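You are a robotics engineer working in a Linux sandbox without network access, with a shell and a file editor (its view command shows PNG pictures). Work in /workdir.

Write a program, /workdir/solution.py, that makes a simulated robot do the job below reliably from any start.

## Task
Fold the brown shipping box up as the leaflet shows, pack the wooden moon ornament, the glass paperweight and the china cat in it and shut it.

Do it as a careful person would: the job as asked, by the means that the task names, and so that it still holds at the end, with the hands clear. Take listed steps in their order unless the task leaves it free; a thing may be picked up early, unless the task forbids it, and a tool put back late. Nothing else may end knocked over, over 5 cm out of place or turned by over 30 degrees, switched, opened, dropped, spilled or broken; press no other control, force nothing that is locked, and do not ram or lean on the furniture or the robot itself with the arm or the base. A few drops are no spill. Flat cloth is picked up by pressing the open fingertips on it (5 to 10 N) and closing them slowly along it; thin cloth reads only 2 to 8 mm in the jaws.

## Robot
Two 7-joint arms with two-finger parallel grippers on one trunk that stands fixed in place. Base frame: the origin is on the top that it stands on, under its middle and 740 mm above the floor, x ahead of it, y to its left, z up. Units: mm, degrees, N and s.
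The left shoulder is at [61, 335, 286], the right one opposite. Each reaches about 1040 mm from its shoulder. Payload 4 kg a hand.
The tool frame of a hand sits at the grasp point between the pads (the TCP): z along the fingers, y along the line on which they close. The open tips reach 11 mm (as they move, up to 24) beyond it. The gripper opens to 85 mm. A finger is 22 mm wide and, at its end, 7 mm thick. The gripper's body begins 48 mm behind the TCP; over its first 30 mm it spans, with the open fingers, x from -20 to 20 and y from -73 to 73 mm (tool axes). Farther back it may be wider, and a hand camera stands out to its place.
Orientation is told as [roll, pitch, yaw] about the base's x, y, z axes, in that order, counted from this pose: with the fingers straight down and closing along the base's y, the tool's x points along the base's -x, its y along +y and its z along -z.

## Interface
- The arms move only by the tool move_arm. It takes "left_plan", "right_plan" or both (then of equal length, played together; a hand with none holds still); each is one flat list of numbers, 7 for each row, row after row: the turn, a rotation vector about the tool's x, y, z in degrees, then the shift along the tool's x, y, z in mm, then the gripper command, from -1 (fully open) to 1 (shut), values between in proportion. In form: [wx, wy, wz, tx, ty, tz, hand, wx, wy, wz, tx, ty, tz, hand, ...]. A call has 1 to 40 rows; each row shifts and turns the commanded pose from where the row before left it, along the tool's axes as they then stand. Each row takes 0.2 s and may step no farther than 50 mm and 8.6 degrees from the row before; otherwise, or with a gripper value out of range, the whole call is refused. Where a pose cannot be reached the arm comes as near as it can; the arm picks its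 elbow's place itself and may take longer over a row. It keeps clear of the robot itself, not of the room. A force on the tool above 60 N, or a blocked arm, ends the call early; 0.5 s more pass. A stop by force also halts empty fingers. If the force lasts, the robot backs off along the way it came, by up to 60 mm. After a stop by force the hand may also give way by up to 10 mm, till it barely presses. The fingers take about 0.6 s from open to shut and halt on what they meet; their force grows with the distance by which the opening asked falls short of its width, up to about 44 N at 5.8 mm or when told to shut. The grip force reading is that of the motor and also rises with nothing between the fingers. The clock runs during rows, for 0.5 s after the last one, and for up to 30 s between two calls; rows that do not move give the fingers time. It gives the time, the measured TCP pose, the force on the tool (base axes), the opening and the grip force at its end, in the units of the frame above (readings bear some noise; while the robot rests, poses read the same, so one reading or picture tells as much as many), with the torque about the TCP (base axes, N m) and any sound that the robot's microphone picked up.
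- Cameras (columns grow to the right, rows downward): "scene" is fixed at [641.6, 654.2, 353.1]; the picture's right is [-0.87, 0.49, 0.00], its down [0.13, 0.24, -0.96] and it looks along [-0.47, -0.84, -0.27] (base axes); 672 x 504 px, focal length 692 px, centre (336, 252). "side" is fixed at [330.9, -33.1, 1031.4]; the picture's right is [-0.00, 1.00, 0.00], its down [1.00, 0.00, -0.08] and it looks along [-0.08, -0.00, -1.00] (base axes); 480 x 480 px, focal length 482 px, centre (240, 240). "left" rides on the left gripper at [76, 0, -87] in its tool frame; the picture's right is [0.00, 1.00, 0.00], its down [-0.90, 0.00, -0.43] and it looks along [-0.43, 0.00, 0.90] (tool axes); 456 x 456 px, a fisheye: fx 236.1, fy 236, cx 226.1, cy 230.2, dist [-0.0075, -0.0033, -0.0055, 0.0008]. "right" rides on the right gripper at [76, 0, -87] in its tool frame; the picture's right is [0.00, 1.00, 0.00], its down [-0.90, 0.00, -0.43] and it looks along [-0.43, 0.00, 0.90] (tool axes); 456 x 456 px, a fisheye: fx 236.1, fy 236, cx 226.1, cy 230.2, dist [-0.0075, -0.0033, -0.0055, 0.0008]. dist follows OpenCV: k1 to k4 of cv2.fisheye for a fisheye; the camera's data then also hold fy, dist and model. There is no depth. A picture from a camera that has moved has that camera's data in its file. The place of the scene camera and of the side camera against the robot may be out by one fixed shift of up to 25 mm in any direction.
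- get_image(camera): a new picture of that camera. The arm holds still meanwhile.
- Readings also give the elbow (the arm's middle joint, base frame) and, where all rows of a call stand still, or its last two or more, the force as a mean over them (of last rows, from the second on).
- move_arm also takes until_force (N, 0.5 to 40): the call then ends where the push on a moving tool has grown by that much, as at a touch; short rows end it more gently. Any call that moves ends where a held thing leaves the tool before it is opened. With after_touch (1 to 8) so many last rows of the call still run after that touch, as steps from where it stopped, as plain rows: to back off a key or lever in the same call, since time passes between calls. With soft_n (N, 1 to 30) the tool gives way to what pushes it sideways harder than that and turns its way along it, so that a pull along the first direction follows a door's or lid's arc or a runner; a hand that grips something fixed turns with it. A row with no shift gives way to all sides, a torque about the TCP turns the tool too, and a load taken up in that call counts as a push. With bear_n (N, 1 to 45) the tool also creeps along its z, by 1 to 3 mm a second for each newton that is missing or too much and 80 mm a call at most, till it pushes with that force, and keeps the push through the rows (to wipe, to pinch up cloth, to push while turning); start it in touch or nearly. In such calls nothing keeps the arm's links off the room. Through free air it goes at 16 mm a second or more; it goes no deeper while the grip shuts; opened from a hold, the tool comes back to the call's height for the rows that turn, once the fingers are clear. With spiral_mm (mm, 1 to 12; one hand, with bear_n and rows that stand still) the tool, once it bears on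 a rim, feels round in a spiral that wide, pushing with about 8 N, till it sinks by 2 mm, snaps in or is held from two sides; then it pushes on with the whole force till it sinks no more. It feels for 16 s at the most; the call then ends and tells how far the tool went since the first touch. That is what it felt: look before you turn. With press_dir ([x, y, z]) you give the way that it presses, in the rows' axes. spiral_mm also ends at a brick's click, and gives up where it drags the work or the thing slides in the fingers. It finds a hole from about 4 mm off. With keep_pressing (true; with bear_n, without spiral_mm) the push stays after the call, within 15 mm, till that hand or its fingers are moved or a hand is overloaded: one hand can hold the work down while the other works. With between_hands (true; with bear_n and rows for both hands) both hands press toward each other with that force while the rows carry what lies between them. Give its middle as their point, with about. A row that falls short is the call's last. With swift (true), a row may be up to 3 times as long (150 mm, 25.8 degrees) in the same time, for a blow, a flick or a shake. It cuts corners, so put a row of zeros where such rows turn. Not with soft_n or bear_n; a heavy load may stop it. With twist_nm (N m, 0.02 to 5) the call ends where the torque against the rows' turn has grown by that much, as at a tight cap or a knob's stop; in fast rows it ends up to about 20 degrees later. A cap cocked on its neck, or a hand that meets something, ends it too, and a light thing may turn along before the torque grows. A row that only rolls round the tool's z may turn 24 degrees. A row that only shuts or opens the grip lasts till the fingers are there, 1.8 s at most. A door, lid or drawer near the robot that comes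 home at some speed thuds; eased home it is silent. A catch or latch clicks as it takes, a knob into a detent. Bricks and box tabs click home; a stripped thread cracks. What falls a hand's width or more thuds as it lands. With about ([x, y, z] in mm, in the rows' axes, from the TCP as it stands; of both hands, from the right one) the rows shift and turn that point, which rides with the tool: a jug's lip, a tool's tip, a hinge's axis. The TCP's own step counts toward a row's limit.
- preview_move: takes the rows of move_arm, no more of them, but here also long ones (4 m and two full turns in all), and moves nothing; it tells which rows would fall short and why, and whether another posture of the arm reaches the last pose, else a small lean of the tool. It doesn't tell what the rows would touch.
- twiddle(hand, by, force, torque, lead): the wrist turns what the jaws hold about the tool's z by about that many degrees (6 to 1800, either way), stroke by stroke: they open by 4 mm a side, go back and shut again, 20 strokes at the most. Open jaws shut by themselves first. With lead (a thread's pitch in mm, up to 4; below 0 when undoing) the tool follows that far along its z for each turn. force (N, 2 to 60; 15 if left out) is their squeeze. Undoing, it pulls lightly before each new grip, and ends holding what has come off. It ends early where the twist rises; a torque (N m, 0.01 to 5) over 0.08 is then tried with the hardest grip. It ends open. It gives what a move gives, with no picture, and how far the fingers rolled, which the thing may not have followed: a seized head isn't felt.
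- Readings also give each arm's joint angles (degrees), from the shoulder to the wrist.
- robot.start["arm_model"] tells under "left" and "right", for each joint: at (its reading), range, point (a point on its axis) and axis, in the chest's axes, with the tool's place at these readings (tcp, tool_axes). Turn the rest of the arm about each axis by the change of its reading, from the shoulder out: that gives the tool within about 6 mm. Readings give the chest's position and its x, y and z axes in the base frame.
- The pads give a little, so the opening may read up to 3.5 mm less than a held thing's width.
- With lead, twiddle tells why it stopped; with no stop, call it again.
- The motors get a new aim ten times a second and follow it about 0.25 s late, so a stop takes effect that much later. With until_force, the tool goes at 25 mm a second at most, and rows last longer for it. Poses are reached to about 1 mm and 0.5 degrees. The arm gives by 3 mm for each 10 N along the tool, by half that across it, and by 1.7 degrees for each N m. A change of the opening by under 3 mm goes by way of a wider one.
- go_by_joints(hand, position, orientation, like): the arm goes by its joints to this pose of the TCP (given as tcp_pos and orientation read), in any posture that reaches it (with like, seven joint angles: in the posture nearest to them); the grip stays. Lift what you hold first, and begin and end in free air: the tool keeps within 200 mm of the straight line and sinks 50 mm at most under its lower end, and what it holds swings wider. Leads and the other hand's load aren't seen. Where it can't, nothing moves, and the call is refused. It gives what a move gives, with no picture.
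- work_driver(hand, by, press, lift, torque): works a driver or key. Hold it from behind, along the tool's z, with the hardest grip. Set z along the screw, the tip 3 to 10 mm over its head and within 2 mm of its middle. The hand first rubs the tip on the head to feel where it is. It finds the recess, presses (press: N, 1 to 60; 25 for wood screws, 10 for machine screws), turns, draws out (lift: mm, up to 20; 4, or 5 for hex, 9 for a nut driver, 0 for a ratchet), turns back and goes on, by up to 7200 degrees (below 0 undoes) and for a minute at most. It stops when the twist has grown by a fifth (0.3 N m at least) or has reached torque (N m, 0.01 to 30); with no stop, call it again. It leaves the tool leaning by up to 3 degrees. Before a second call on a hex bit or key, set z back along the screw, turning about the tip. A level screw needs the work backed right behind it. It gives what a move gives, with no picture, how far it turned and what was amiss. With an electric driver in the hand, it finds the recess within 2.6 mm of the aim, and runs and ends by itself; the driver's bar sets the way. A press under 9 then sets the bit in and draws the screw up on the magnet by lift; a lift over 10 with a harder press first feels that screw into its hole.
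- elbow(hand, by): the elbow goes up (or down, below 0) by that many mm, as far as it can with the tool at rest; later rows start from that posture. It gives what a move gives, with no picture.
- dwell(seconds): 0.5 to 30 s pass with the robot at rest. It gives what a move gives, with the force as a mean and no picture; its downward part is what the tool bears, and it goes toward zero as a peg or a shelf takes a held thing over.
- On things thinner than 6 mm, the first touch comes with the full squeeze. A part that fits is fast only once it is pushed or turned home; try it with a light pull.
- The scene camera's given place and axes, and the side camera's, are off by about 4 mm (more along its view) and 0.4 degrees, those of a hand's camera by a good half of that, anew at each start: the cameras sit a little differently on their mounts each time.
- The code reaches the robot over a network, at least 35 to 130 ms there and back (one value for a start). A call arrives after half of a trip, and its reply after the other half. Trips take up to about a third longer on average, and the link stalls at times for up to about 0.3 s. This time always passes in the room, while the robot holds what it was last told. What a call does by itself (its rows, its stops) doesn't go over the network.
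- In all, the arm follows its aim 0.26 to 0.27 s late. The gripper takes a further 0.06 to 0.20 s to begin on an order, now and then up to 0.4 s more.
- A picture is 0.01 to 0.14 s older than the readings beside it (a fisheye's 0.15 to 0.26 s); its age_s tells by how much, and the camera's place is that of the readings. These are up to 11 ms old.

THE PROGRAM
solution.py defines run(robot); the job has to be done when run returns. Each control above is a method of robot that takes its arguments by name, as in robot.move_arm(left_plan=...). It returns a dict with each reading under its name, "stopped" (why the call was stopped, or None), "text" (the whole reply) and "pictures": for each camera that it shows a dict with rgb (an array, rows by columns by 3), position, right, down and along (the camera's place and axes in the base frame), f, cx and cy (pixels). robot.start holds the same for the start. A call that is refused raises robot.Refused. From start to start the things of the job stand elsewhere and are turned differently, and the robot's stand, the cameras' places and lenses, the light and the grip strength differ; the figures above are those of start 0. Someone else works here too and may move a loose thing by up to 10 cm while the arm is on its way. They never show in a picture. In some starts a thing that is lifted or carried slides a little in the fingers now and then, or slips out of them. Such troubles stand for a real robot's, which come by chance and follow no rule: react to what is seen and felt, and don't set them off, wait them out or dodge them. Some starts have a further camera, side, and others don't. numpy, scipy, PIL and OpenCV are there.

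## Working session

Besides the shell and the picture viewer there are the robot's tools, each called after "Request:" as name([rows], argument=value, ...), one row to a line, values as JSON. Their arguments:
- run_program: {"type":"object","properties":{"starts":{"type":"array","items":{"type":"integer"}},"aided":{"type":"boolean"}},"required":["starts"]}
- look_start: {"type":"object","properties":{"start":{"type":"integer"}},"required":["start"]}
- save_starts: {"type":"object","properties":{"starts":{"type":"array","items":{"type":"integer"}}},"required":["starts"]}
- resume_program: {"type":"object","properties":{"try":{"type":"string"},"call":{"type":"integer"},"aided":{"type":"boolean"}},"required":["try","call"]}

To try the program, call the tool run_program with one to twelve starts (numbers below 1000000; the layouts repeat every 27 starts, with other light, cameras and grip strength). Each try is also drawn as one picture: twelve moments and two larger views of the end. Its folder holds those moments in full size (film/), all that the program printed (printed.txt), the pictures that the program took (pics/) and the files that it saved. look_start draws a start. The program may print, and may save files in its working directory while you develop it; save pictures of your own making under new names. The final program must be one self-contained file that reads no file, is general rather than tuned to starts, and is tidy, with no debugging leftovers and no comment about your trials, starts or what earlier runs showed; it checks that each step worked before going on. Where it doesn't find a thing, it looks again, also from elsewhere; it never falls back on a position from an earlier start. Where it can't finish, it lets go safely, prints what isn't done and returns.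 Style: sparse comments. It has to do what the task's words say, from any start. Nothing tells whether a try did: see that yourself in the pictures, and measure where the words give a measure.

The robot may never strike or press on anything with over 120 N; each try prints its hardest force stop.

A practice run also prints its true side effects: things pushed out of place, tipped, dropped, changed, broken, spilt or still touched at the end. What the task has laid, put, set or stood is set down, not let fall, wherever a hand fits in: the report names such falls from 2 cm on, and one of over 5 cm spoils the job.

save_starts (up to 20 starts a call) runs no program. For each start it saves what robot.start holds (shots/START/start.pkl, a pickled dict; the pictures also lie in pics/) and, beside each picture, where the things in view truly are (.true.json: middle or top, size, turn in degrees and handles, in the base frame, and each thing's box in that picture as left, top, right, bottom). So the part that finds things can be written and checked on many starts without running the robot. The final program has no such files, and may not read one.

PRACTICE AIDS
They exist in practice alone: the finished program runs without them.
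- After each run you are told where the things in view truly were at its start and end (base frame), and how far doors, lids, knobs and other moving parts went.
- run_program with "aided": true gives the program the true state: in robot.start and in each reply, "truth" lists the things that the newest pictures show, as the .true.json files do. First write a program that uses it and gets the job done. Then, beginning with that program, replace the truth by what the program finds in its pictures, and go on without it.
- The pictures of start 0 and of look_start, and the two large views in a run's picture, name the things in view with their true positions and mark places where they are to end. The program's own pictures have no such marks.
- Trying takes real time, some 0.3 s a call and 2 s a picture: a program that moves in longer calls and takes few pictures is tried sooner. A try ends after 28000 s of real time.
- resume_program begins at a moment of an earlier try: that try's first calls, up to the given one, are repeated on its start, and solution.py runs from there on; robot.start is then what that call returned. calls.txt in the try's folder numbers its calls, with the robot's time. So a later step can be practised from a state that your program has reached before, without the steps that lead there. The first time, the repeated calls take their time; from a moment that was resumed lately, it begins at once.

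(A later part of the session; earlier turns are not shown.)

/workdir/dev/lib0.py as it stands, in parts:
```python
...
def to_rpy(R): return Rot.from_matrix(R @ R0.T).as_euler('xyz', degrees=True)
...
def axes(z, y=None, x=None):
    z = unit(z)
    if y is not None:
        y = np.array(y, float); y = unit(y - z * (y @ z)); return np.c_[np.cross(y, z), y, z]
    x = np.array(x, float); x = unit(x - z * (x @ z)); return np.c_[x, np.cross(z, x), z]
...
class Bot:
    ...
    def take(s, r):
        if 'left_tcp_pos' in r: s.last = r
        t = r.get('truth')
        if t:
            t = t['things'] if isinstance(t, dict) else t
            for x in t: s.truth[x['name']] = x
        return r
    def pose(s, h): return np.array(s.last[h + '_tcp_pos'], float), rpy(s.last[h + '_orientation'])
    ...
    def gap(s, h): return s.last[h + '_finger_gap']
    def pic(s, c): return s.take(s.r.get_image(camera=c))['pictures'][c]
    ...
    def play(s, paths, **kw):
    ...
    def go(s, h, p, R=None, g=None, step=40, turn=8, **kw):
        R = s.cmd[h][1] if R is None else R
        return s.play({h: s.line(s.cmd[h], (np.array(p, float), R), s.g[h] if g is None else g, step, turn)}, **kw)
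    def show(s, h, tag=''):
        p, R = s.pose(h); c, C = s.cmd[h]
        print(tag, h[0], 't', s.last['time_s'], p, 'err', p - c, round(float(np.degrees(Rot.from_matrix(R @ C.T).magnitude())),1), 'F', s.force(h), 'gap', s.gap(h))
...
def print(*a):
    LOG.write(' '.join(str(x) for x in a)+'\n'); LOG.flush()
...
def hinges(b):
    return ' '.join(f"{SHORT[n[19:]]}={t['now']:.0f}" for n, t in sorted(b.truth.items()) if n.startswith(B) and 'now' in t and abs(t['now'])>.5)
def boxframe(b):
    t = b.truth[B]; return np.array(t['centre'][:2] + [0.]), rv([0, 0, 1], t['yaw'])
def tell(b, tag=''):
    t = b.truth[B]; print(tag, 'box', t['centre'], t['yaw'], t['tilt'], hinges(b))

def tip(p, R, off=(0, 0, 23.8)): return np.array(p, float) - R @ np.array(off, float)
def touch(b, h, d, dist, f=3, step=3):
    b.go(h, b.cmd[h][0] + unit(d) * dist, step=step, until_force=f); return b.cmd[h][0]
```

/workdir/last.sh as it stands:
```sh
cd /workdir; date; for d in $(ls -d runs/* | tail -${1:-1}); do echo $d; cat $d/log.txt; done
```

Request:
run_program(starts=[26], aided=true)

```text
start 26: the program ran to its end; ended at 36 s after 26 calls; force stops 0; side effects: order box is still touched; picture: runs/008_start26/film.png
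truly, at the start (base frame, mm): brown shipping box middle [218.0, -179.0, 2.0], turned 1.0 degrees; wooden moon ornament middle [84.0, 199.0, 14.0], turned -10.0 degrees; brown shipping box inside top [218.0, -177.0, 3.0], turned 1.0 degrees; glass paperweight middle [167.0, 220.0, 16.0], turned -113.0 degrees; china cat middle [250.0, 280.0, 14.0], turned 10.0 degrees; brown shipping box right back ear middle [338.0, -79.0, 2.0], turned to 0.0 degrees (shut 90.0, open 0.0); brown shipping box right side middle [339.0, -177.0, 2.0], turned to 0.0 degrees (shut 90.0, open 0.0); brown shipping box right lid wing middle [328.0, 19.0, 2.0], turned to 0.0 degrees (shut 90.0, open 0.0); brown shipping box right front ear middle [340.0, -279.0, 2.0], turned to -0.0 degrees (shut 90.0, open 0.0); brown shipping box back wall middle [217.0, -79.0, 2.0], turned to -0.0 degrees (shut 90.0, open 0.0); brown shipping box lid middle [216.0, 15.0, 2.0], turned to 0.0 degrees (shut 90.0, open 0.0); brown shipping box front wall middle [219.0, -278.0, 2.0], turned to -0.0 degrees (shut 90.0, open 0.0); brown shipping box wall top middle [219.0, -304.0, 2.0], turned to -0.0 degrees (shut 90.0, open 0.0); brown shipping box lid flap middle [215.0, 104.0, 2.0], turned to 0.0 degrees (shut 90.0, open 0.0); brown shipping box inner wall middle [219.0, -329.0, 2.0], turned to 0.0 degrees (shut 90.0, open 0.0)
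truly, at the end (base frame, mm): brown shipping box middle [213.0, -180.0, 2.0], turned 1.0 degrees; wooden moon ornament middle [84.0, 199.0, 14.0], turned -10.0 degrees; brown shipping box inside top [213.0, -178.0, 3.0], turned 1.0 degrees; glass paperweight middle [167.0, 220.0, 16.0], turned -113.0 degrees; china cat middle [250.0, 280.0, 14.0], turned 10.0 degrees; brown shipping box right side middle [335.0, -179.0, 2.0], turned to 1.2 degrees (shut 90.0, open 0.0); brown shipping box back wall middle [212.0, -81.0, 2.0], turned to 0.0 degrees (shut 90.0, open 0.0); brown shipping box left side middle [92.0, -181.0, 2.0], turned to 0.0 degrees (shut 90.0, open 0.0); brown shipping box front wall middle [214.0, -279.0, 2.0], turned to 0.0 degrees (shut 90.0, open 0.0); brown shipping box right back ear middle [334.0, -80.0, 2.0], turned to 0.0 degrees (shut 90.0, open 0.0); brown shipping box right front ear middle [336.0, -281.0, 2.0], turned to -0.0 degrees (shut 90.0, open 0.0); brown shipping box wall top middle [214.0, -305.0, 2.0], turned to -0.0 degrees (shut 90.0, open 0.0); brown shipping box left back ear middle [91.0, -82.0, 2.0], turned to 0.0 degrees (shut 90.0, open 0.0); brown shipping box left front ear middle [93.0, -283.0, 2.0], turned to -0.0 degrees (shut 90.0, open 0.0); brown shipping box inner wall middle [215.0, -330.0, 2.0], turned to -0.0 degrees (shut 90.0, open 0.0); brown shipping box lid middle [211.0, 13.0, 2.0], turned to -0.0 degrees (shut 90.0, open 0.0)
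truly, parts that move: brown shipping box right back ear turns from 90 (shut) to 0 (open) degrees: 0 at the start, 0 to 0 on the way, 0 at the end; brown shipping box right side turns from 90 (shut) to 0 (open) degrees: 0 at the start, 0 to 2.6 on the way, 1.2 at the end; brown shipping box right lid wing turns from 90 (shut) to 0 (open) degrees: 0 at the start, 0 to 0 on the way, 0 at the end; brown shipping box right front ear turns from 90 (shut) to 0 (open) degrees: -0 at the start, -0 to -0 on the way, -0 at the end; brown shipping box back wall turns from 90 (shut) to 0 (open) degrees: -0 at the start, -0 to -0 on the way, 0 at the end; brown shipping box lid turns from 90 (shut) to 0 (open) degrees: 0 at the start, 0 to 0 on the way, -0 at the end; brown shipping box front wall turns from 90 (shut) to 0 (open) degrees: -0 at the start, -0 to -0 on the way, 0 at the end; brown shipping box wall top turns from 90 (shut) to 0 (open) degrees: -0 at the start, -0 to -0 on the way, -0 at the end
```

```bash
/workdir/last.sh
```

```text
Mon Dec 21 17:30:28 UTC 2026
runs/008_start26
 box [218.0, -179.0, 2.0] 1.0 0 
STOP stopped in row 6 (left hand): the force on the tool changed by as much
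 l t 12.0 [ 198.  -173.    25.5] err [ 0.5 -0.8 11.9] 0.6 F [-1.1  5.7 23.8] gap 0.0
STOP stopped in row 5 (right hand): the force on the tool changed by as muc
 r t 14.5 [ 325.9 -177.7   14.7] err [0. 0. 0.] 0.0 F [-1.1  0.3  1.1] gap 85.2
tip [149.3  -0.6   0. ]
 r t 15.3 [ 325.  -177.6   15.7] err [-0.9  0.1  0.4] 0.1 F [-0.8  0.4  0.6] gap 85.2
145 r t 16.9 [ 320.7 -178.4   14.9] err [-0.9 -0.6 -0.4] 0.1 F [-0.4  0.  -0.1] gap 85.2
tip [144.1  -1.1   0.3]
143 r t 18.1 [ 318.2 -178.6   15.8] err [-1.4 -0.8  0.5] 0.1 F [ 2.2  0.2 -0.2] gap 85.2
tip [141.6  -1.3   1.2]
142 r t 19.1 [ 317.  -178.2   15.6] err [-1.6 -0.4  0.3] 0.1 F [ 2.1 -0.4  0.3] gap 85.2
tip [140.4  -0.9   1.1]
141 r t 20.1 [ 316.3 -178.5   15.9] err [-1.3 -0.7  0.6] 0.1 F [ 2.6  0.2 -0.4] gap 85.2
tip [139.7  -1.2   1.3]
140 r t 20.8 [ 316.3 -178.6   15.2] err [-0.3 -0.7 -0.1] 0.1 F [ 3.4 -0.8  0.5] gap 85.2
tip [139.7  -1.3   0.7]
3 r t 21.8 [ 314.8 -179.2   17.3] err [-1.8 -1.3 -0.4] 0.2 F [ 1.6  0.7 -0.4] gap 85.2
 box [213.0, -180.0, 2.0] 1.0 0 RS=3
6 r t 22.8 [ 314.9 -179.3   19.9] err [-1.5 -1.4 -0.2] 0.1 F [0.7 0.4 0.1] gap 85.2
 box [213.0, -180.0, 2.0] 1.0 0 RS=1
10 r t 23.8 [ 314.9 -178.4   22.9] err [-1.  -0.5 -0.3] 0.1 F [ 0.4  0.  -0.1] gap 85.2
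 box [213.0, -180.0, 2.0] 1.0 0 RS=1
20 r t 25.2 [ 312.2 -178.    30.3] err [-1.7 -0.1 -0.6] 0.1 F [-0.3  0.4  0.3] gap 85.2
 box [213.0, -180.0, 2.0] 1.0 0 RS=1
30 r t 26.6 [ 309.4 -179.    37.7] err [-1.1 -1.  -0.3] 0.1 F [-0.4 -0.5  0.2] gap 85.2
 box [213.0, -180.0, 2.0] 1.0 0 RS=1
45 r t 28.4 [ 301.6 -178.    47.1] err [-1.7  0.1 -0.4] 0.1 F [-1.6 -0.1  0.8] gap 85.2
 box [213.0, -180.0, 2.0] 1.0 0 RS=1
60 r t 30.2 [ 292.9 -179.1   55.6] err [-1.  -0.8  0.9] 0.1 F [-0.2 -0.1 -0.5] gap 85.2
 box [213.0, -180.0, 2.0] 1.0 0 RS=1
released box [213.0, -180.0, 2.0] 1.0 0 RS=1
 box [213.0, -180.0, 2.0] 1.0 0 RS=1
```

```bash
cd /workdir/dev && cat > e3.py <<'E'
def run(robot):
    b=Bot(robot); tell(b)
    c,F=boxframe(b); W=lambda *p: c+F@np.array(p,float)
    RL=F@axes([0.0,-.35,-1],x=[-1,0,0])
    off=(0,42.5,11)
    b.go('right',[400,-200,300]); 
    first=True
    for lean,press,dz in ((5,3,3),(5,5,3),(5,5,6),(0,5,4),(15,5,4),(5,8,4)):
        c,F=boxframe(b)
        a=np.radians(lean)
        RR=F@axes([-np.sin(a),0,-np.cos(a)],y=[1,0,0])
        b.go('right',tip(W(150,0,60),RR,off),RR,g=-1)
        if first:
            b.go('left',tip(W(-20,0,150),RL),RL,g=1); b.go('left',tip(W(-20,0,15),RL))
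            touch(b,'left',[0,0,-1],20)
            b.go('left',b.cmd['left'][0]+[0,0,-13]); first=False
        b.show('left')
        b.go('right',tip(W(149,0,6),RR,off)); touch(b,'right',[0,0,-1],20)
        t0=F.T@(b.cmd['right'][0]+RR@off-c); print('tip',t0)
        z0=t0[2]+.3
        P=[(146,0,z0),(145-press/2,0,z0),(145-press,0,z0)]
        for z in np.arange(dz,25,dz):
            P.append((99+np.sqrt(46**2-z*z)-press,0,z0+z))
        b.play({'right':[(tip(W(*p),RR,off),RR,-1) for p in P]}); b.show('right',(lean,press,dz)); tell(b)
        if b.truth[B+' right side']['now']>10: break
    b.take(robot.dwell(seconds=2)); b.show('right'); tell(b)
    b.pic('scene'); b.pic('right')
    b.go('right',b.cmd['right'][0]+F@[30,0,0],step=5); tell(b,'released')
    b.take(robot.dwell(seconds=3)); tell(b)
E
cat lib0.py e3.py > ../solution.py
```

```text
(no output)
```

Request:
run_program(starts=[26], aided=true)

```text
start 26: the program ran to its end; ended at 55 s after 34 calls; force stops 0; side effects: order box is still touched; picture: runs/009_start26/film.png
truly, at the start (base frame, mm): brown shipping box middle [218.0, -179.0, 2.0], turned 1.0 degrees; wooden moon ornament middle [84.0, 199.0, 14.0], turned -10.0 degrees; brown shipping box inside top [218.0, -177.0, 3.0], turned 1.0 degrees; glass paperweight middle [167.0, 220.0, 16.0], turned -113.0 degrees; china cat middle [250.0, 280.0, 14.0], turned 10.0 degrees; brown shipping box right back ear middle [338.0, -79.0, 2.0], turned to 0.0 degrees (shut 90.0, open 0.0); brown shipping box right side middle [339.0, -177.0, 2.0], turned to 0.0 degrees (shut 90.0, open 0.0); brown shipping box right lid wing middle [328.0, 19.0, 2.0], turned to 0.0 degrees (shut 90.0, open 0.0); brown shipping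 box right front ear middle [340.0, -279.0, 2.0], turned to -0.0 degrees (shut 90.0, open 0.0); brown shipping box back wall middle [217.0, -79.0, 2.0], turned to -0.0 degrees (shut 90.0, open 0.0); brown shipping box lid middle [216.0, 15.0, 2.0], turned to 0.0 degrees (shut 90.0, open 0.0); brown shipping box front wall middle [219.0, -278.0, 2.0], turned to -0.0 degrees (shut 90.0, open 0.0); brown shipping box wall top middle [219.0, -304.0, 2.0], turned to -0.0 degrees (shut 90.0, open 0.0); brown shipping box lid flap middle [215.0, 104.0, 2.0], turned to 0.0 degrees (shut 90.0, open 0.0); brown shipping box inner wall middle [219.0, -329.0, 2.0], turned to 0.0 degrees (shut 90.0, open 0.0)
truly, at the end (base frame, mm): brown shipping box middle [202.0, -179.0, 2.0], turned 0.0 degrees; wooden moon ornament middle [84.0, 199.0, 14.0], turned -10.0 degrees; brown shipping box inside top [202.0, -177.0, 3.0], turned 0.0 degrees; glass paperweight middle [167.0, 220.0, 16.0], turned -113.0 degrees; china cat middle [250.0, 280.0, 14.0], turned 10.0 degrees; brown shipping box right side middle [323.0, -179.0, 2.0], turned to 0.5 degrees (shut 90.0, open 0.0); brown shipping box back wall middle [202.0, -80.0, 2.0], turned to 0.0 degrees (shut 90.0, open 0.0); brown shipping box right back ear middle [323.0, -80.0, 2.0], turned to 0.0 degrees (shut 90.0, open 0.0); brown shipping box front wall middle [201.0, -278.0, 2.0], turned to 0.0 degrees (shut 90.0, open 0.0); brown shipping box right front ear middle [323.0, -281.0, 2.0], turned to -0.0 degrees (shut 90.0, open 0.0); brown shipping box left side middle [80.0, -179.0, 2.0], turned to 0.0 degrees (shut 90.0, open 0.0); brown shipping box wall top middle [201.0, -304.0, 2.0], turned to -0.0 degrees (shut 90.0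, open 0.0); brown shipping box left back ear middle [80.0, -80.0, 2.0], turned to 0.0 degrees (shut 90.0, open 0.0); brown shipping box inner wall middle [201.0, -329.0, 2.0], turned to -0.0 degrees (shut 90.0, open 0.0); brown shipping box left front ear middle [80.0, -280.0, 2.0], turned to 0.0 degrees (shut 90.0, open 0.0); brown shipping box lid middle [202.0, 14.0, 2.0], turned to -0.0 degrees (shut 90.0, open 0.0)
truly, parts that move: brown shipping box right back ear turns from 90 (shut) to 0 (open) degrees: 0 at the start, 0 to 0 on the way, 0 at the end; brown shipping box right side turns from 90 (shut) to 0 (open) degrees: 0 at the start, 0 to 1.4 on the way, 0.5 at the end; brown shipping box right lid wing turns from 90 (shut) to 0 (open) degrees: 0 at the start, 0 to 0 on the way, 0 at the end; brown shipping box right front ear turns from 90 (shut) to 0 (open) degrees: -0 at the start, -0 to -0 on the way, -0 at the end; brown shipping box back wall turns from 90 (shut) to 0 (open) degrees: -0 at the start, -0 to -0 on the way, 0 at the end; brown shipping box lid turns from 90 (shut) to 0 (open) degrees: 0 at the start, 0 to 0 on the way, -0 at the end; brown shipping box front wall turns from 90 (shut) to 0 (open) degrees: -0 at the start, -0 to -0 on the way, 0 at the end; brown shipping box wall top turns from 90 (shut) to 0 (open) degrees: -0 at the start, -0 to -0 on the way, -0 at the end
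```

```bash
/workdir/last.sh
```

```text
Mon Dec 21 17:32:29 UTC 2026
runs/009_start26
 box [218.0, -179.0, 2.0] 1.0 0 
STOP stopped in row 6 (left hand): the force on the tool changed by as much
 l t 13.2 [ 197.9 -173.3   25.4] err [-0.2 -0.7 11.6] 0.5 F [-1.2  6.9 22.1] gap 0.0
STOP stopped in row 4 (right hand): the force on the tool changed by as muc
tip [149.2  -1.2   0.2]
(5, 3, 3) r t 18.4 [ 312.5 -176.5   38.6] err [ 0.7  0.9 -0.6] 0.2 F [ 0.4 -0.7  0.2] gap 85.2
 box [217.0, -179.0, 2.0] 1.0 0 RS=1
 l t 19.2 [ 197.5 -173.5   26.5] err [-0.6 -0.9 12.7] 0.5 F [0.  0.6 2.3] gap 0.0
STOP stopped in row 4 (right hand): the force on the tool changed by as muc
tip [147.7   0.1   0.1]
(5, 5, 3) r t 24.3 [ 309.7 -177.    39.3] err [0.9 0.4 0.2] 0.3 F [ 0.7 -0.6 -0.2] gap 85.2
 box [215.0, -179.0, 2.0] 1.0 0 RS=1
 l t 25.1 [ 197.4 -173.4   26.7] err [-0.7 -0.8 12.9] 0.5 F [-1.1  1.2  1.2] gap 0.0
STOP stopped in row 4 (right hand): the force on the tool changed by as muc
tip [150.4  -0.6   0.3]
(5, 5, 6) r t 29.5 [ 307.3 -176.7   39. ] err [ 0.5  0.7 -0.3] 0.2 F [ 0.2  1.  -0.2] gap 85.2
 box [211.0, -179.0, 2.0] 0.0 0 RS=1
 l t 30.4 [ 197.5 -173.4   26.8] err [-0.6 -0.8 13. ] 0.5 F [0.7 0.6 1. ] gap 0.0
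STOP stopped in row 3 (right hand): the force on the tool changed by as muc
tip [148.1   1.5   2.6]
(0, 5, 4) r t 35.0 [ 303.3 -180.6   37.2] err [ 1.6 -1.6 -0.7] 0.3 F [ 0.9  0.1 -1. ] gap 85.2
 box [210.0, -179.0, 2.0] 0.0 0 RS=1
 l t 36.2 [ 197.5 -173.4   26.9] err [-0.6 -0.8 13.1] 0.5 F [-0.2 -0.2  0.4] gap 0.0
STOP stopped in row 4 (right hand): the force on the tool changed by as muc
tip [149.9  -0.8   1.1]
(15, 5, 4) r t 40.9 [ 304.4 -177.8   47. ] err [-0.6  1.2  0. ] 0.2 F [-0.2 -0.5 -0.2] gap 85.2
 box [207.0, -179.0, 2.0] 0.0 0 RS=1
 l t 41.8 [ 197.5 -173.4   26.8] err [-0.6 -0.8 13. ] 0.5 F [0.2 0.2 1. ] gap 0.0
STOP stopped in row 4 (right hand): the force on the tool changed by as muc
tip [147.4  -0.7   0.4]
(5, 8, 4) r t 46.8 [ 296.5 -178.6   39.6] err [0.6 0.4 0.2] 0.3 F [-0.8  0.3  0.3] gap 85.2
 box [202.0, -179.0, 2.0] 0.0 0 RS=1
 r t 49.4 [ 296.6 -178.5   39.5] err [0.7 0.5 0.1] 0.3 F [0.1 0.3 0.4] gap 85.2
 box [202.0, -179.0, 2.0] 0.0 0 RS=1
released box [202.0, -179.0, 2.0] 0.0 0 RS=1
 box [202.0, -179.0, 2.0] 0.0 0 
```

```bash
cd /workdir/dev && python3 - <<'E'
s=open('e3.py').read()
s=s.replace("b.go('left',b.cmd['left'][0]+[0,0,-13]); first=False","b.play({'left':[b.cmd['left']+(1,)]*5},bear_n=25,keep_pressing=True,press_dir=list(RL.T@[0,0,-1.])); first=False; print(b.last['text'][-400:])")
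s=s.replace("b.show('right',(lean,press,dz)); tell(b)","b.show('right',(lean,press,dz)); b.show('left'); tell(b)")
open('e3.py','w').write(s)
E
cat lib0.py e3.py > ../solution.py
```

```text
(no output)
```

Request:
run_program(starts=[26], aided=true)

```text
start 26: the program ran to its end; ended at 55 s after 34 calls; force stops 0; side effects: order box is still touched; picture: runs/010_start26/film.png
truly, at the start (base frame, mm): brown shipping box middle [218.0, -179.0, 2.0], turned 1.0 degrees; wooden moon ornament middle [84.0, 199.0, 14.0], turned -10.0 degrees; brown shipping box inside top [218.0, -177.0, 3.0], turned 1.0 degrees; glass paperweight middle [167.0, 220.0, 16.0], turned -113.0 degrees; china cat middle [250.0, 280.0, 14.0], turned 10.0 degrees; brown shipping box right back ear middle [338.0, -79.0, 2.0], turned to 0.0 degrees (shut 90.0, open 0.0); brown shipping box right side middle [339.0, -177.0, 2.0], turned to 0.0 degrees (shut 90.0, open 0.0); brown shipping box right lid wing middle [328.0, 19.0, 2.0], turned to 0.0 degrees (shut 90.0, open 0.0); brown shipping box right front ear middle [340.0, -279.0, 2.0], turned to -0.0 degrees (shut 90.0, open 0.0); brown shipping box back wall middle [217.0, -79.0, 2.0], turned to -0.0 degrees (shut 90.0, open 0.0); brown shipping box lid middle [216.0, 15.0, 2.0], turned to 0.0 degrees (shut 90.0, open 0.0); brown shipping box front wall middle [219.0, -278.0, 2.0], turned to -0.0 degrees (shut 90.0, open 0.0); brown shipping box wall top middle [219.0, -304.0, 2.0], turned to -0.0 degrees (shut 90.0, open 0.0); brown shipping box lid flap middle [215.0, 104.0, 2.0], turned to 0.0 degrees (shut 90.0, open 0.0); brown shipping box inner wall middle [219.0, -329.0, 2.0], turned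 to 0.0 degrees (shut 90.0, open 0.0)
truly, at the end (base frame, mm): brown shipping box middle [218.0, -181.0, 2.0], turned 1.0 degrees; wooden moon ornament middle [84.0, 199.0, 14.0], turned -10.0 degrees; brown shipping box inside top [218.0, -179.0, 3.0], turned 1.0 degrees; glass paperweight middle [167.0, 220.0, 16.0], turned -113.0 degrees; china cat middle [250.0, 280.0, 14.0], turned 10.0 degrees; brown shipping box right side middle [340.0, -179.0, 3.0], turned to 3.9 degrees (shut 90.0, open 0.0); brown shipping box back wall middle [217.0, -81.0, 2.0], turned to 0.1 degrees (shut 90.0, open 0.0); brown shipping box right back ear middle [338.0, -80.0, 3.0], turned to 0.1 degrees (shut 90.0, open 0.0); brown shipping box left side middle [97.0, -182.0, 2.0], turned to 0.1 degrees (shut 90.0, open 0.0); brown shipping box right front ear middle [341.0, -281.0, 3.0], turned to -0.0 degrees (shut 90.0, open 0.0); brown shipping box front wall middle [219.0, -280.0, 2.0], turned to 0.0 degrees (shut 90.0, open 0.0); brown shipping box wall top middle [220.0, -306.0, 2.0], turned to -0.0 degrees (shut 90.0, open 0.0); brown shipping box left back ear middle [96.0, -83.0, 2.0], turned to 0.1 degrees (shut 90.0, open 0.0); brown shipping box left front ear middle [98.0, -284.0, 2.0], turned to -0.0 degrees (shut 90.0, open 0.0); brown shipping box inner wall middle [220.0, -331.0, 2.0], turned to -0.0 degrees (shut 90.0, open 0.0); brown shipping box lid middle [216.0, 13.0, 2.0], turned to -0.1 degrees (shut 90.0, open 0.0)
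truly, parts that move: brown shipping box right back ear turns from 90 (shut) to 0 (open) degrees: 0 at the start, 0 to 0.1 on the way, 0.1 at the end; brown shipping box right side turns from 90 (shut) to 0 (open) degrees: 0 at the start, 0 to 3.9 on the way, 3.9 at the end; brown shipping box right lid wing turns from 90 (shut) to 0 (open) degrees: 0 at the start, 0 to 0 on the way, 0 at the end; brown shipping box right front ear turns from 90 (shut) to 0 (open) degrees: -0 at the start, -0 to -0 on the way, -0 at the end; brown shipping box back wall turns from 90 (shut) to 0 (open) degrees: -0 at the start, -0 to 0.1 on the way, 0.1 at the end; brown shipping box lid turns from 90 (shut) to 0 (open) degrees: 0 at the start, -0.1 to 0 on the way, -0.1 at the end; brown shipping box front wall turns from 90 (shut) to 0 (open) degrees: -0 at the start, -0 to -0 on the way, 0 at the end; brown shipping box wall top turns from 90 (shut) to 0 (open) degrees: -0 at the start, -0 to -0 on the way, -0 at the end
```

```bash
/workdir/last.sh
```

```text
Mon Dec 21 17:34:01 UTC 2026
runs/010_start26
 box [218.0, -179.0, 2.0] 1.0 0 
STOP stopped in row 6 (left hand): the force on the tool changed by as much
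right_mean force: [-0.11, -0.03, -0.44]
right_ft_torque: [0.02, 0.01, 0.01]
right_finger_gap: 85.2
right_gripper_force: 0.0
right_joint angles: [17.2, 27.4, -13.0, 126.1, 6.7, 31.7, 56.3]
right_elbow: [241.8, -276.9, 662.8]
left joints allow a turn about the tool's z of: [140.0, -350.0]
chest position: [0.0, -0.0, 285.9]
chest axes: [[1.0, 0.0, 0.0002], [0.0, 1.0, -0.0001], [-0.0002, 0.0001, 1.0]]
 l t 13.3 [ 198.9 -172.    25.3] err [ 0.3 -0.2 -1.5] 0.5 F [-1.2  7.8 26.4] gap 0.0
STOP stopped in row 4 (right hand): the force on the tool changed by as muc
tip [148.9  -1.    0.2]
(5, 3, 3) r t 18.6 [ 311.9 -176.9   39.2] err [0.1 0.5 0. ] 0.2 F [ 0.4 -0.7  0.2] gap 85.2
 l t 18.6 [ 199.  -172.1   25.4] err [ 0.4 -0.3 -1.4] 0.6 F [-1.1  6.2 23.7] gap 0.0
 box [218.0, -180.0, 2.0] 1.0 0 
 l t 19.4 [ 199.  -172.1   25.4] err [ 0.4 -0.3 -1.4] 0.6 F [-1.   6.3 22.8] gap 0.0
STOP stopped in row 4 (right hand): the force on the tool changed by as muc
tip [149.1   0.2   0. ]
(5, 5, 3) r t 24.6 [ 310.1 -177.9   39.1] err [0.3 0.5 0.1] 0.2 F [ 0.1 -0.7  1.1] gap 85.2
 l t 24.6 [ 199.  -172.3   25.3] err [ 0.4 -0.5 -1.5] 0.6 F [-2.2  7.1 26.3] gap 0.0
 box [218.0, -180.0, 2.0] 1.0 0 
 l t 25.4 [ 199.  -172.3   25.3] err [ 0.4 -0.5 -1.5] 0.7 F [-1.9  6.4 25.7] gap 0.0
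STOP stopped in row 3 (right hand): the force on the tool changed by as muc
tip [150.1  -0.5   0.6]
(5, 5, 6) r t 29.6 [ 308.9 -178.6   40. ] err [-0.9 -0.2  0.4] 0.3 F [0.6 0.6 0.7] gap 85.2
 l t 29.6 [ 199.  -172.4   25.3] err [ 0.4 -0.6 -1.5] 0.7 F [-1.9  7.4 26.2] gap 0.0
 box [218.0, -180.0, 2.0] 1.0 0 
 l t 30.4 [ 199.  -172.5   25.3] err [ 0.4 -0.7 -1.5] 0.7 F [-1.1  6.7 25.9] gap 0.0
STOP stopped in row 3 (right hand): the force on the tool changed by as muc
tip [147.1  -0.    2.7]
(0, 5, 4) r t 35.3 [ 309.8 -177.9   37.3] err [ 1.1  0.5 -0.7] 0.3 F [-0.1  0.2  1. ] gap 85.2
 l t 35.3 [ 198.7 -172.3   25.4] err [ 0.1 -0.5 -1.4] 0.7 F [-1.6  6.9 25. ] gap 0.0
 box [218.0, -180.0, 2.0] 1.0 0 
 l t 36.4 [ 198.7 -172.3   25.4] err [ 0.1 -0.5 -1.4] 0.7 F [-1.3  6.1 24.5] gap 0.0
STOP stopped in row 4 (right hand): the force on the tool changed by as muc
tip [149.9   0.9   0.9]
(15, 5, 4) r t 41.1 [ 312.8 -178.7   46.7] err [-0.2 -0.4 -0.1] 0.2 F [ 0.2 -0.2 -0.4] gap 85.2
 l t 41.1 [ 198.7 -172.5   25.4] err [ 0.1 -0.7 -1.4] 0.7 F [-2.   5.3 25.3] gap 0.0
 box [218.0, -180.0, 2.0] 1.0 0 
 l t 42.1 [ 198.8 -172.5   25.4] err [ 0.2 -0.7 -1.4] 0.7 F [-1.4  5.5 25.7] gap 0.0
STOP stopped in row 4 (right hand): the force on the tool changed by as muc
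tip [148.6  -0.9   0.2]
(5, 8, 4) r t 46.8 [ 307.4 -177.9   39.2] err [0.6 0.5 0. ] 0.2 F [ 0.5 -0.3 -0.3] gap 85.2
 l t 46.8 [ 198.4 -172.7   25.4] err [-0.2 -0.9 -1.4] 0.7 F [-0.9  6.1 25.4] gap 0.0
 box [218.0, -180.0, 2.0] 1.0 0 RS=4
 r t 49.4 [ 307.5 -177.9   39. ] err [ 0.7  0.5 -0.2] 0.1 F [ 0.5  0.1 -0.5] gap 85.2
 box [218.0, -180.0, 2.0] 1.0 0 RS=4
released box [218.0, -180.0, 2.0] 1.0 0 RS=4
 box [218.0, -181.0, 2.0] 1.0 0 RS=4
```

```bash
cd /workdir/dev && sed -i "s/={t\['now'\]:.0f}/={t['now']:.1f}/" lib0.py && cat > e3.py <<'E'
def run(robot):
    b=Bot(robot); tell(b)
    c,F=boxframe(b); W=lambda *p: c+F@np.array(p,float)
    RL=F@axes([0.0,-.35,-1],x=[-1,0,0])
    off=(0,42.5,11)
    b.go('right',[400,-200,300]); 
    first=True
    for lean,press in ((2,3),(2,5)):
        c,F=boxframe(b)
        a=np.radians(lean)
        RR=F@axes([-np.sin(a),0,-np.cos(a)],y=[1,0,0])
        b.go('right',tip(W(150,0,60),RR,off),RR,g=-1)
        if first:
            b.go('left',tip(W(-20,0,150),RL),RL,g=1); b.go('left',tip(W(-20,0,15),RL))
            touch(b,'left',[0,0,-1],20)
            b.play({'left':[b.cmd['left']+(1,)]*5},bear_n=25,keep_pressing=True,press_dir=list(RL.T@[0,0,-1.])); first=False
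        b.go('right',tip(W(148,0,5),RR,off)); touch(b,'right',[0,0,-1],20)
        t0=F.T@(b.cmd['right'][0]+RR@off-c); print('tip',t0)
        z0=t0[2]+.2
        P=[(x,0,z0) for x in np.arange(146,144.9-press,-1)]+[(145-press,0,z0+z) for z in np.arange(1,7,1.)]
        for p in P:
            b.play({'right':[(tip(W(*p),RR,off),RR,-1)]*4}); q,R=b.pose('right')
            print(np.array(p),F.T@(q+R@off-c),to_rpy(R)-to_rpy(RR),np.array(b.last.get('right_mean force',[0])),b.gap('right'),hinges(b),b.truth[B]['centre'])
        b.go('right',b.cmd['right'][0]+F@[6,0,0],step=5); tell(b,'released')
E
cat lib0.py e3.py > ../solution.py
```

```text
(no output)
```

Request:
run_program(starts=[26], aided=true)

```text
start 26: the program ran to its end; ended at 55 s after 37 calls; force stops 0; side effects: order box is still touched; picture: runs/011_start26/film.png
truly, at the start (base frame, mm): brown shipping box middle [218.0, -179.0, 2.0], turned 1.0 degrees; wooden moon ornament middle [84.0, 199.0, 14.0], turned -10.0 degrees; brown shipping box inside top [218.0, -177.0, 3.0], turned 1.0 degrees; glass paperweight middle [167.0, 220.0, 16.0], turned -113.0 degrees; china cat middle [250.0, 280.0, 14.0], turned 10.0 degrees; brown shipping box right back ear middle [338.0, -79.0, 2.0], turned to 0.0 degrees (shut 90.0, open 0.0); brown shipping box right side middle [339.0, -177.0, 2.0], turned to 0.0 degrees (shut 90.0, open 0.0); brown shipping box right lid wing middle [328.0, 19.0, 2.0], turned to 0.0 degrees (shut 90.0, open 0.0); brown shipping box right front ear middle [340.0, -279.0, 2.0], turned to -0.0 degrees (shut 90.0, open 0.0); brown shipping box back wall middle [217.0, -79.0, 2.0], turned to -0.0 degrees (shut 90.0, open 0.0); brown shipping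 box lid middle [216.0, 15.0, 2.0], turned to 0.0 degrees (shut 90.0, open 0.0); brown shipping box front wall middle [219.0, -278.0, 2.0], turned to -0.0 degrees (shut 90.0, open 0.0); brown shipping box wall top middle [219.0, -304.0, 2.0], turned to -0.0 degrees (shut 90.0, open 0.0); brown shipping box lid flap middle [215.0, 104.0, 2.0], turned to 0.0 degrees (shut 90.0, open 0.0); brown shipping box inner wall middle [219.0, -329.0, 2.0], turned to 0.0 degrees (shut 90.0, open 0.0)
truly, at the end (base frame, mm): brown shipping box middle [218.0, -181.0, 2.0], turned 1.0 degrees; wooden moon ornament middle [84.0, 199.0, 14.0], turned -10.0 degrees; brown shipping box inside top [218.0, -179.0, 3.0], turned 1.0 degrees; glass paperweight middle [167.0, 220.0, 16.0], turned -113.0 degrees; china cat middle [250.0, 280.0, 14.0], turned 10.0 degrees; brown shipping box right side middle [340.0, -180.0, 2.0], turned to 0.6 degrees (shut 90.0, open 0.0); brown shipping box back wall middle [217.0, -81.0, 2.0], turned to 0.1 degrees (shut 90.0, open 0.0); brown shipping box right back ear middle [338.0, -81.0, 2.0], turned to 0.1 degrees (shut 90.0, open 0.0); brown shipping box right front ear middle [340.0, -281.0, 2.0], turned to -0.0 degrees (shut 90.0, open 0.0); brown shipping box left side middle [96.0, -182.0, 2.0], turned to 0.1 degrees (shut 90.0, open 0.0); brown shipping box front wall middle [219.0, -280.0, 2.0], turned to 0.0 degrees (shut 90.0, open 0.0); brown shipping box wall top middle [219.0, -306.0, 2.0], turned to -0.0 degrees (shut 90.0, open 0.0); brown shipping box left back ear middle [96.0, -83.0, 2.0], turned to 0.1 degrees (shut 90.0, open 0.0); brown shipping box left front ear middle [97.0, -284.0, 2.0], turned to -0.0 degrees (shut 90.0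, open 0.0); brown shipping box inner wall middle [219.0, -331.0, 2.0], turned to -0.0 degrees (shut 90.0, open 0.0); brown shipping box lid middle [216.0, 13.0, 2.0], turned to -0.1 degrees (shut 90.0, open 0.0)
truly, parts that move: brown shipping box right back ear turns from 90 (shut) to 0 (open) degrees: 0 at the start, 0 to 0.1 on the way, 0.1 at the end; brown shipping box right side turns from 90 (shut) to 0 (open) degrees: 0 at the start, 0 to 7.5 on the way, 0.6 at the end; brown shipping box right lid wing turns from 90 (shut) to 0 (open) degrees: 0 at the start, 0 to 0 on the way, 0 at the end; brown shipping box right front ear turns from 90 (shut) to 0 (open) degrees: -0 at the start, -0 to -0 on the way, -0 at the end; brown shipping box back wall turns from 90 (shut) to 0 (open) degrees: -0 at the start, -0 to 0.1 on the way, 0.1 at the end; brown shipping box lid turns from 90 (shut) to 0 (open) degrees: 0 at the start, -0.1 to 0 on the way, -0.1 at the end; brown shipping box front wall turns from 90 (shut) to 0 (open) degrees: -0 at the start, -0 to -0 on the way, 0 at the end; brown shipping box wall top turns from 90 (shut) to 0 (open) degrees: -0 at the start, -0 to -0 on the way, -0 at the end
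```

```bash
/workdir/last.sh
```

```text
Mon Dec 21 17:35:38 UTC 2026
runs/011_start26
 box [218.0, -179.0, 2.0] 1.0 0 
STOP stopped in row 6 (left hand): the force on the tool changed by as much
STOP stopped in row 4 (right hand): the force on the tool changed by as muc
tip [148.5  -0.1  -0.2]
[146.   0.   0.] [145.9  -0.9   0.1] [ 0.2  0.  -0.1] [0.  0.1 0. ] 85.2  [218.0, -180.0, 2.0]
[145.   0.   0.] [145.3  -0.4   0.3] [ 0.2  0.  -0.1] [-0.1 -0.  -0. ] 85.2  [218.0, -180.0, 2.0]
[144.   0.   0.] [144.2  -0.2   0.4] [ 0.2  0.  -0.1] [ 0.1 -0.   0.1] 85.2  [218.0, -180.0, 2.0]
[143.   0.   0.] [143.9  -0.1   0.4] [ 0.2  0.  -0.2] [ 1.9 -0.5 -0.3] 85.2  [218.0, -180.0, 2.0]
[142.   0.   0.] [144.   -0.1   0.5] [ 0.3  0.1 -0.1] [ 2.9  0.5 -0.2] 85.2  [218.0, -180.0, 2.0]
[142.   0.   1.] [143.6  -0.3   1.5] [ 0.4  0.1 -0.1] [ 3.   0.5 -0.1] 85.2 RS=1.7 [218.0, -180.0, 2.0]
[142.   0.   2.] [143.6  -0.3   1.5] [ 0.3  0.1 -0.1] [ 3.5  0.6 -0.6] 85.2 RS=1.7 [218.0, -180.0, 2.0]
[142.   0.   3.] [143.9  -0.5   2.8] [ 0.3  0.1 -0.1] [ 3.1  0.6 -1. ] 85.2 RS=3.4 [218.0, -180.0, 2.0]
[142.   0.   4.] [143.5  -0.6   3.7] [ 0.2  0.1 -0.1] [ 3.4  0.5 -1.3] 85.2 RS=4.5 [218.0, -180.0, 2.0]
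[142.   0.   5.] [143.4  -0.5   4.4] [ 0.2  0.1 -0.1] [ 3.2  0.8 -1.6] 85.2 RS=5.5 [218.0, -180.0, 2.0]
[142.   0.   6.] [142.1  -0.7   6.3] [ 0.2  0.  -0.1] [ 1.8  0.2 -0.9] 85.2  [218.0, -180.0, 2.0]
released box [218.0, -180.0, 2.0] 1.0 0 
STOP stopped in row 4 (right hand): the force on the tool changed by as muc
tip [148.8   0.   -0.3]
[146.    0.   -0.1] [147.2  -0.8  -0.1] [ 0.   0.1 -0.1] [ 1.3 -0.   2.5] 85.2  [218.0, -180.0, 2.0]
[145.    0.   -0.1] [145.2  -0.2  -0. ] [-0.2  0.1 -0.1] [-0.  -0.3  0.8] 85.2  [218.0, -180.0, 2.0]
[144.    0.   -0.1] [144.4  -0.    0. ] [-0.3  0.1 -0.1] [-0.1 -0.   0.1] 85.2  [218.0, -180.0, 2.0]
[143.    0.   -0.1] [144.1  -0.3  -0.1] [-0.1  0.2 -0. ] [1.7 1.3 1.9] 85.2  [218.0, -180.0, 2.0]
[142.    0.   -0.1] [144.   -0.3  -0.1] [ 0.1  0.2 -0.1] [4.  1.3 1.2] 85.2  [218.0, -180.0, 2.0]
[141.    0.   -0.1] [143.6  -0.4  -0. ] [ 0.2  0.2 -0.2] [ 6.  -0.1  1.4] 85.7  [218.0, -180.0, 2.0]
[140.    0.   -0.1] [143.4  -0.3   0.3] [ 0.1  0.2 -0.3] [ 8.1 -0.5 -0.3] 85.7 RS=1.0 [218.0, -180.0, 2.0]
[140.    0.    0.9] [143.5  -0.4   0.8] [ 0.2  0.2 -0.2] [ 8.3  0.8 -0.7] 85.7 RS=1.5 [218.0, -180.0, 2.0]
[140.    0.    1.9] [143.3  -0.6   2. ] [ 0.1  0.2 -0.3] [ 7.7 -0.3 -0.7] 85.7 RS=3.2 [218.0, -181.0, 2.0]
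[140.    0.    2.9] [143.3  -0.7   2.1] [ 0.   0.2 -0.2] [ 6.7  0.2 -0.8] 85.1 RS=3.3 [218.0, -181.0, 2.0]
[140.    0.    3.9] [143.   -0.9   3.4] [ 0.   0.2 -0.2] [ 6.5  0.5 -1.2] 85.1 RS=5.1 [218.0, -181.0, 2.0]
[140.    0.    4.9] [142.9  -0.6   4.5] [-0.1  0.2 -0.2] [ 6.6  0.4 -1.5] 85.1 RS=6.4 [218.0, -181.0, 2.0]
[140.    0.    5.9] [142.5  -1.    5.4] [-0.1  0.2 -0.2] [ 6.3  0.3 -1.5] 85.1 RS=7.5 [218.0, -181.0, 2.0]
released box [218.0, -181.0, 2.0] 1.0 0 RS=0.6
```

```bash
cd /workdir/dev && cat > e3.py <<'E'
def run(robot):
    b=Bot(robot); tell(b)
    c,F=boxframe(b); W=lambda *p: c+F@np.array(p,float)
    RL=F@axes([-0.2,-.35,-1],x=[-1,0,0])
    RL=F@axes([0.0,-.35,-1],x=[-1,0,0])
    off=(0,42.5,11)
    b.go('right',[400,-200,300]); 
    lean,press=2,6
    a=np.radians(lean)
    RR=F@axes([-np.sin(a),0,-np.cos(a)],y=[1,0,0])
    b.go('right',tip(W(150,0,60),RR,off),RR,g=-1)
    b.go('left',tip(W(-50,0,150),RL),RL,g=1); b.go('left',tip(W(-50,0,15),RL))
    touch(b,'left',[0,0,-1],20)
    b.play({'left':[b.cmd['left']+(1,)]*5},bear_n=25,keep_pressing=True,press_dir=list(RL.T@[0,0,-1.]))
    b.go('right',tip(W(148,0,5),RR,off)); touch(b,'right',[0,0,-1],20)
    t0=F.T@(b.cmd['right'][0]+RR@off-c); print('tip',t0)
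    z0=t0[2]+.2
    def mv(P,tag=''):
        b.play({'right':[(tip(W(*p),RR,off),RR,-1) for p in P+[P[-1]]*3]}); q,R=b.pose('right')
        print(tag,np.array(P[-1]),F.T@(q+R@off-c),np.array(b.last.get('right_mean force',[0])),b.gap('right'),hinges(b),b.truth[B]['centre'])
    mv([(x,0,z0) for x in (146,144,142,140,139)])
    arc=lambda th,r=45.5-press:(99+r*np.cos(np.radians(th)),0,z0+45.5*np.sin(np.radians(th)))
    for t in (0,10,20,30):
        mv([arc(t+k) for k in (2.5,5,7.5,10)])
    p=np.array(arc(40))
    mv([p+[k,0,0] for k in (5,10,20,25)],'release')
    mv([(158,0,15),(158,0,10)])
    for x in (130,120,110,102):
        mv([(x+5,0,10),(x,0,10)])
    mv([(110,0,10),(130,0,20),(135,0,30)],'release')
    for x in (102,90,80,70):
        zz=30 if x>75 else 25
        mv([(x+20,0,zz),(x+10,0,zz),(x,0,zz)])
        mv([(x+20,0,30),(130,0,30)],'release')
        b.take(robot.dwell(seconds=5)); tell(b)
    b.take(robot.dwell(seconds=30)); tell(b)
    b.pic('scene')
E
cat lib0.py e3.py > ../solution.py
```

```text
(no output)
```

Request:
run_program(starts=[26], aided=true)

```text
start 26: the program ran to its end; ended at 104 s after 34 calls; force stops 0; side effects: order box is still touched; picture: runs/012_start26/film.png
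truly, at the start (base frame, mm): brown shipping box middle [218.0, -179.0, 2.0], turned 1.0 degrees; wooden moon ornament middle [84.0, 199.0, 14.0], turned -10.0 degrees; brown shipping box inside top [218.0, -177.0, 3.0], turned 1.0 degrees; glass paperweight middle [167.0, 220.0, 16.0], turned -113.0 degrees; china cat middle [250.0, 280.0, 14.0], turned 10.0 degrees; brown shipping box right back ear middle [338.0, -79.0, 2.0], turned to 0.0 degrees (shut 90.0, open 0.0); brown shipping box right side middle [339.0, -177.0, 2.0], turned to 0.0 degrees (shut 90.0, open 0.0); brown shipping box right lid wing middle [328.0, 19.0, 2.0], turned to 0.0 degrees (shut 90.0, open 0.0); brown shipping box right front ear middle [340.0, -279.0, 2.0], turned to -0.0 degrees (shut 90.0, open 0.0); brown shipping box back wall middle [217.0, -79.0, 2.0], turned to -0.0 degrees (shut 90.0, open 0.0); brown shipping box lid middle [216.0, 15.0, 2.0], turned to 0.0 degrees (shut 90.0, open 0.0); brown shipping box front wall middle [219.0, -278.0, 2.0], turned to -0.0 degrees (shut 90.0, open 0.0); brown shipping box wall top middle [219.0, -304.0, 2.0], turned to -0.0 degrees (shut 90.0, open 0.0); brown shipping box lid flap middle [215.0, 104.0, 2.0], turned to 0.0 degrees (shut 90.0, open 0.0); brown shipping box inner wall middle [219.0, -329.0, 2.0], turned to 0.0 degrees (shut 90.0, open 0.0)
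truly, at the end (base frame, mm): brown shipping box middle [216.0, -182.0, 2.0], turned 1.0 degrees; wooden moon ornament middle [84.0, 199.0, 14.0], turned -10.0 degrees; brown shipping box inside top [216.0, -180.0, 3.0], turned 1.0 degrees; glass paperweight middle [167.0, 220.0, 16.0], turned -113.0 degrees; china cat middle [250.0, 280.0, 14.0], turned 10.0 degrees; brown shipping box right side middle [338.0, -180.0, 2.0], turned to 0.0 degrees (shut 90.0, open 0.0); brown shipping box left side middle [95.0, -183.0, 2.0], turned to 0.1 degrees (shut 90.0, open 0.0); brown shipping box back wall middle [215.0, -82.0, 2.0], turned to 0.1 degrees (shut 90.0, open 0.0); brown shipping box right back ear middle [337.0, -82.0, 2.0], turned to 0.1 degrees (shut 90.0, open 0.0); brown shipping box right front ear middle [339.0, -282.0, 2.0], turned to -0.0 degrees (shut 90.0, open 0.0); brown shipping box front wall middle [217.0, -281.0, 2.0], turned to 0.0 degrees (shut 90.0, open 0.0); brown shipping box left back ear middle [94.0, -84.0, 2.0], turned to 0.1 degrees (shut 90.0, open 0.0); brown shipping box left front ear middle [96.0, -285.0, 2.0], turned to 0.0 degrees (shut 90.0, open 0.0); brown shipping box wall top middle [218.0, -307.0, 2.0], turned to -0.0 degrees (shut 90.0, open 0.0); brown shipping box inner wall middle [218.0, -332.0, 2.0], turned to -0.0 degrees (shut 90.0, open 0.0); brown shipping box lid middle [214.0, 12.0, 2.0], turned to -0.1 degrees (shut 90.0, open 0.0)
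truly, parts that move: brown shipping box right back ear turns from 90 (shut) to 0 (open) degrees: 0 at the start, 0 to 0.1 on the way, 0.1 at the end; brown shipping box right side turns from 90 (shut) to 0 (open) degrees: 0 at the start, 0 to 9.7 on the way, 0 at the end; brown shipping box right lid wing turns from 90 (shut) to 0 (open) degrees: 0 at the start, 0 to 0 on the way, 0 at the end; brown shipping box right front ear turns from 90 (shut) to 0 (open) degrees: -0 at the start, -0 to -0 on the way, -0 at the end; brown shipping box back wall turns from 90 (shut) to 0 (open) degrees: -0 at the start, -0 to 0.1 on the way, 0.1 at the end; brown shipping box lid turns from 90 (shut) to 0 (open) degrees: 0 at the start, -0.1 to 0 on the way, -0.1 at the end; brown shipping box front wall turns from 90 (shut) to 0 (open) degrees: -0 at the start, -0 to -0 on the way, 0 at the end; brown shipping box wall top turns from 90 (shut) to 0 (open) degrees: -0 at the start, -0 to -0 on the way, -0 at the end
```

```bash
/workdir/last.sh
```

```text
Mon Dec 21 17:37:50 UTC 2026
runs/012_start26
 box [218.0, -179.0, 2.0] 1.0 0 
STOP stopped in row 6 (left hand): the force on the tool changed by as much
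STOP stopped in row 4 (right hand): the force on the tool changed by as muc
tip [147.6   0.4  -0.3]
 [139.    0.   -0.1] [143.5  -0.2   0.7] [ 5.2 -0.3 -0.6] 85.2 RS=1.0 [218.0, -179.0, 2.0]
 [137.9   0.    7.8] [142.4  -0.5   7.4] [ 6.9 -0.3 -1.7] 85.2 RS=9.7 [218.0, -180.0, 2.0]
 [136.1   0.   15.5] [137.6  -0.9  14.9] [-0.1  0.2 -0.2] 85.2  [218.0, -180.0, 2.0]
 [133.2   0.   22.7] [134.   -0.8  23.1] [ 0.1 -0.3 -0.1] 85.2  [218.0, -180.0, 2.0]
 [129.3   0.   29.2] [129.6  -0.9  29.4] [-0.1  0.1 -0.1] 85.2  [218.0, -180.0, 2.0]
release [154.3   0.   29.2] [155.4  -0.9  29.3] [ 0.1  0.1 -0.1] 85.2  [218.0, -180.0, 2.0]
 [158   0  10] [159.3  -0.5   9.9] [0.3 0.1 0.1] 85.2  [218.0, -180.0, 2.0]
 [130   0  10] [131.2  -1.6  10.3] [ 0.  -0.3  0.2] 85.2  [218.0, -180.0, 2.0]
 [120   0  10] [121.7  -1.5  10.2] [ 0.2 -0.1 -0.2] 85.2  [218.0, -180.0, 2.0]
 [110   0  10] [111.2  -1.2  10. ] [ 0.1 -0.  -0.1] 85.2  [218.0, -180.0, 2.0]
 [102   0  10] [102.4  -1.1  10.2] [-0.2 -0.2  0.1] 85.2  [218.0, -180.0, 2.0]
release [135   0  30] [135.5  -1.1  30.9] [ 0.4 -0.2  0.3] 85.2  [218.0, -180.0, 2.0]
 [102   0  30] [102.2  -1.   30. ] [-0.2 -0.1  0.2] 85.2  [218.0, -180.0, 2.0]
release [130   0  30] [130.2  -0.6  30.7] [0.2 0.  0.2] 85.2  [218.0, -180.0, 2.0]
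 box [218.0, -180.0, 2.0] 1.0 0 
 [90  0 30] [92.2  0.3 31. ] [-0.1  0.2 -0.2] 85.2  [218.0, -180.0, 2.0]
release [130   0  30] [130.8  -1.5  29.7] [ 0.5 -0.1 -0. ] 85.2  [218.0, -180.0, 2.0]
 box [218.0, -180.0, 2.0] 1.0 0 
 [80  0 30] [82.6  0.3 30.6] [2.1 0.2 0.1] 84.8  [218.0, -180.0, 2.0]
release [130   0  30] [130.7   0.3  30.3] [0.7 0.2 0. ] 85.1  [218.0, -180.0, 2.0]
 box [218.0, -180.0, 2.0] 1.0 0 
 [70  0 25] [77.  -0.1 24.2] [14.2 -3.5  0.4] 83.6  [216.0, -181.0, 2.0]
release [130   0  30] [130.3  -1.7  29.6] [ 0.6 -0.2  0.1] 85.0  [216.0, -181.0, 2.0]
 box [216.0, -181.0, 2.0] 1.0 0 
 box [216.0, -182.0, 2.0] 1.0 0 
```

```bash
cd /workdir/dev && python3 - <<'E'
s=open('e3.py').read()
s=s.replace("lean,press=2,6","lean,press=2,10").replace("bear_n=25","bear_n=35").replace("(146,144,142,140,139)","(146,144,142,140,138,136,135)")
s=s.replace("""    for t in (0,10,20,30):
        mv([arc(t+k) for k in (2.5,5,7.5,10)])""","""    for t in range(0,40,5):
        mv([arc(t+k) for k in (2.5,5)])""")
s=s.replace("    p=np.array(arc(40))\n","    p=np.array(arc(40))\n    if b.truth[B+' right side']['now']<10: return\n").replace("(5,10,20,25)","(5,10,20,25,30)")
s=s.replace("W(-50,0,","W(-65,0,")
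open('e3.py','w').write(s)
E
cat lib0.py e3.py > ../solution.py
```

```text
(no output)
```

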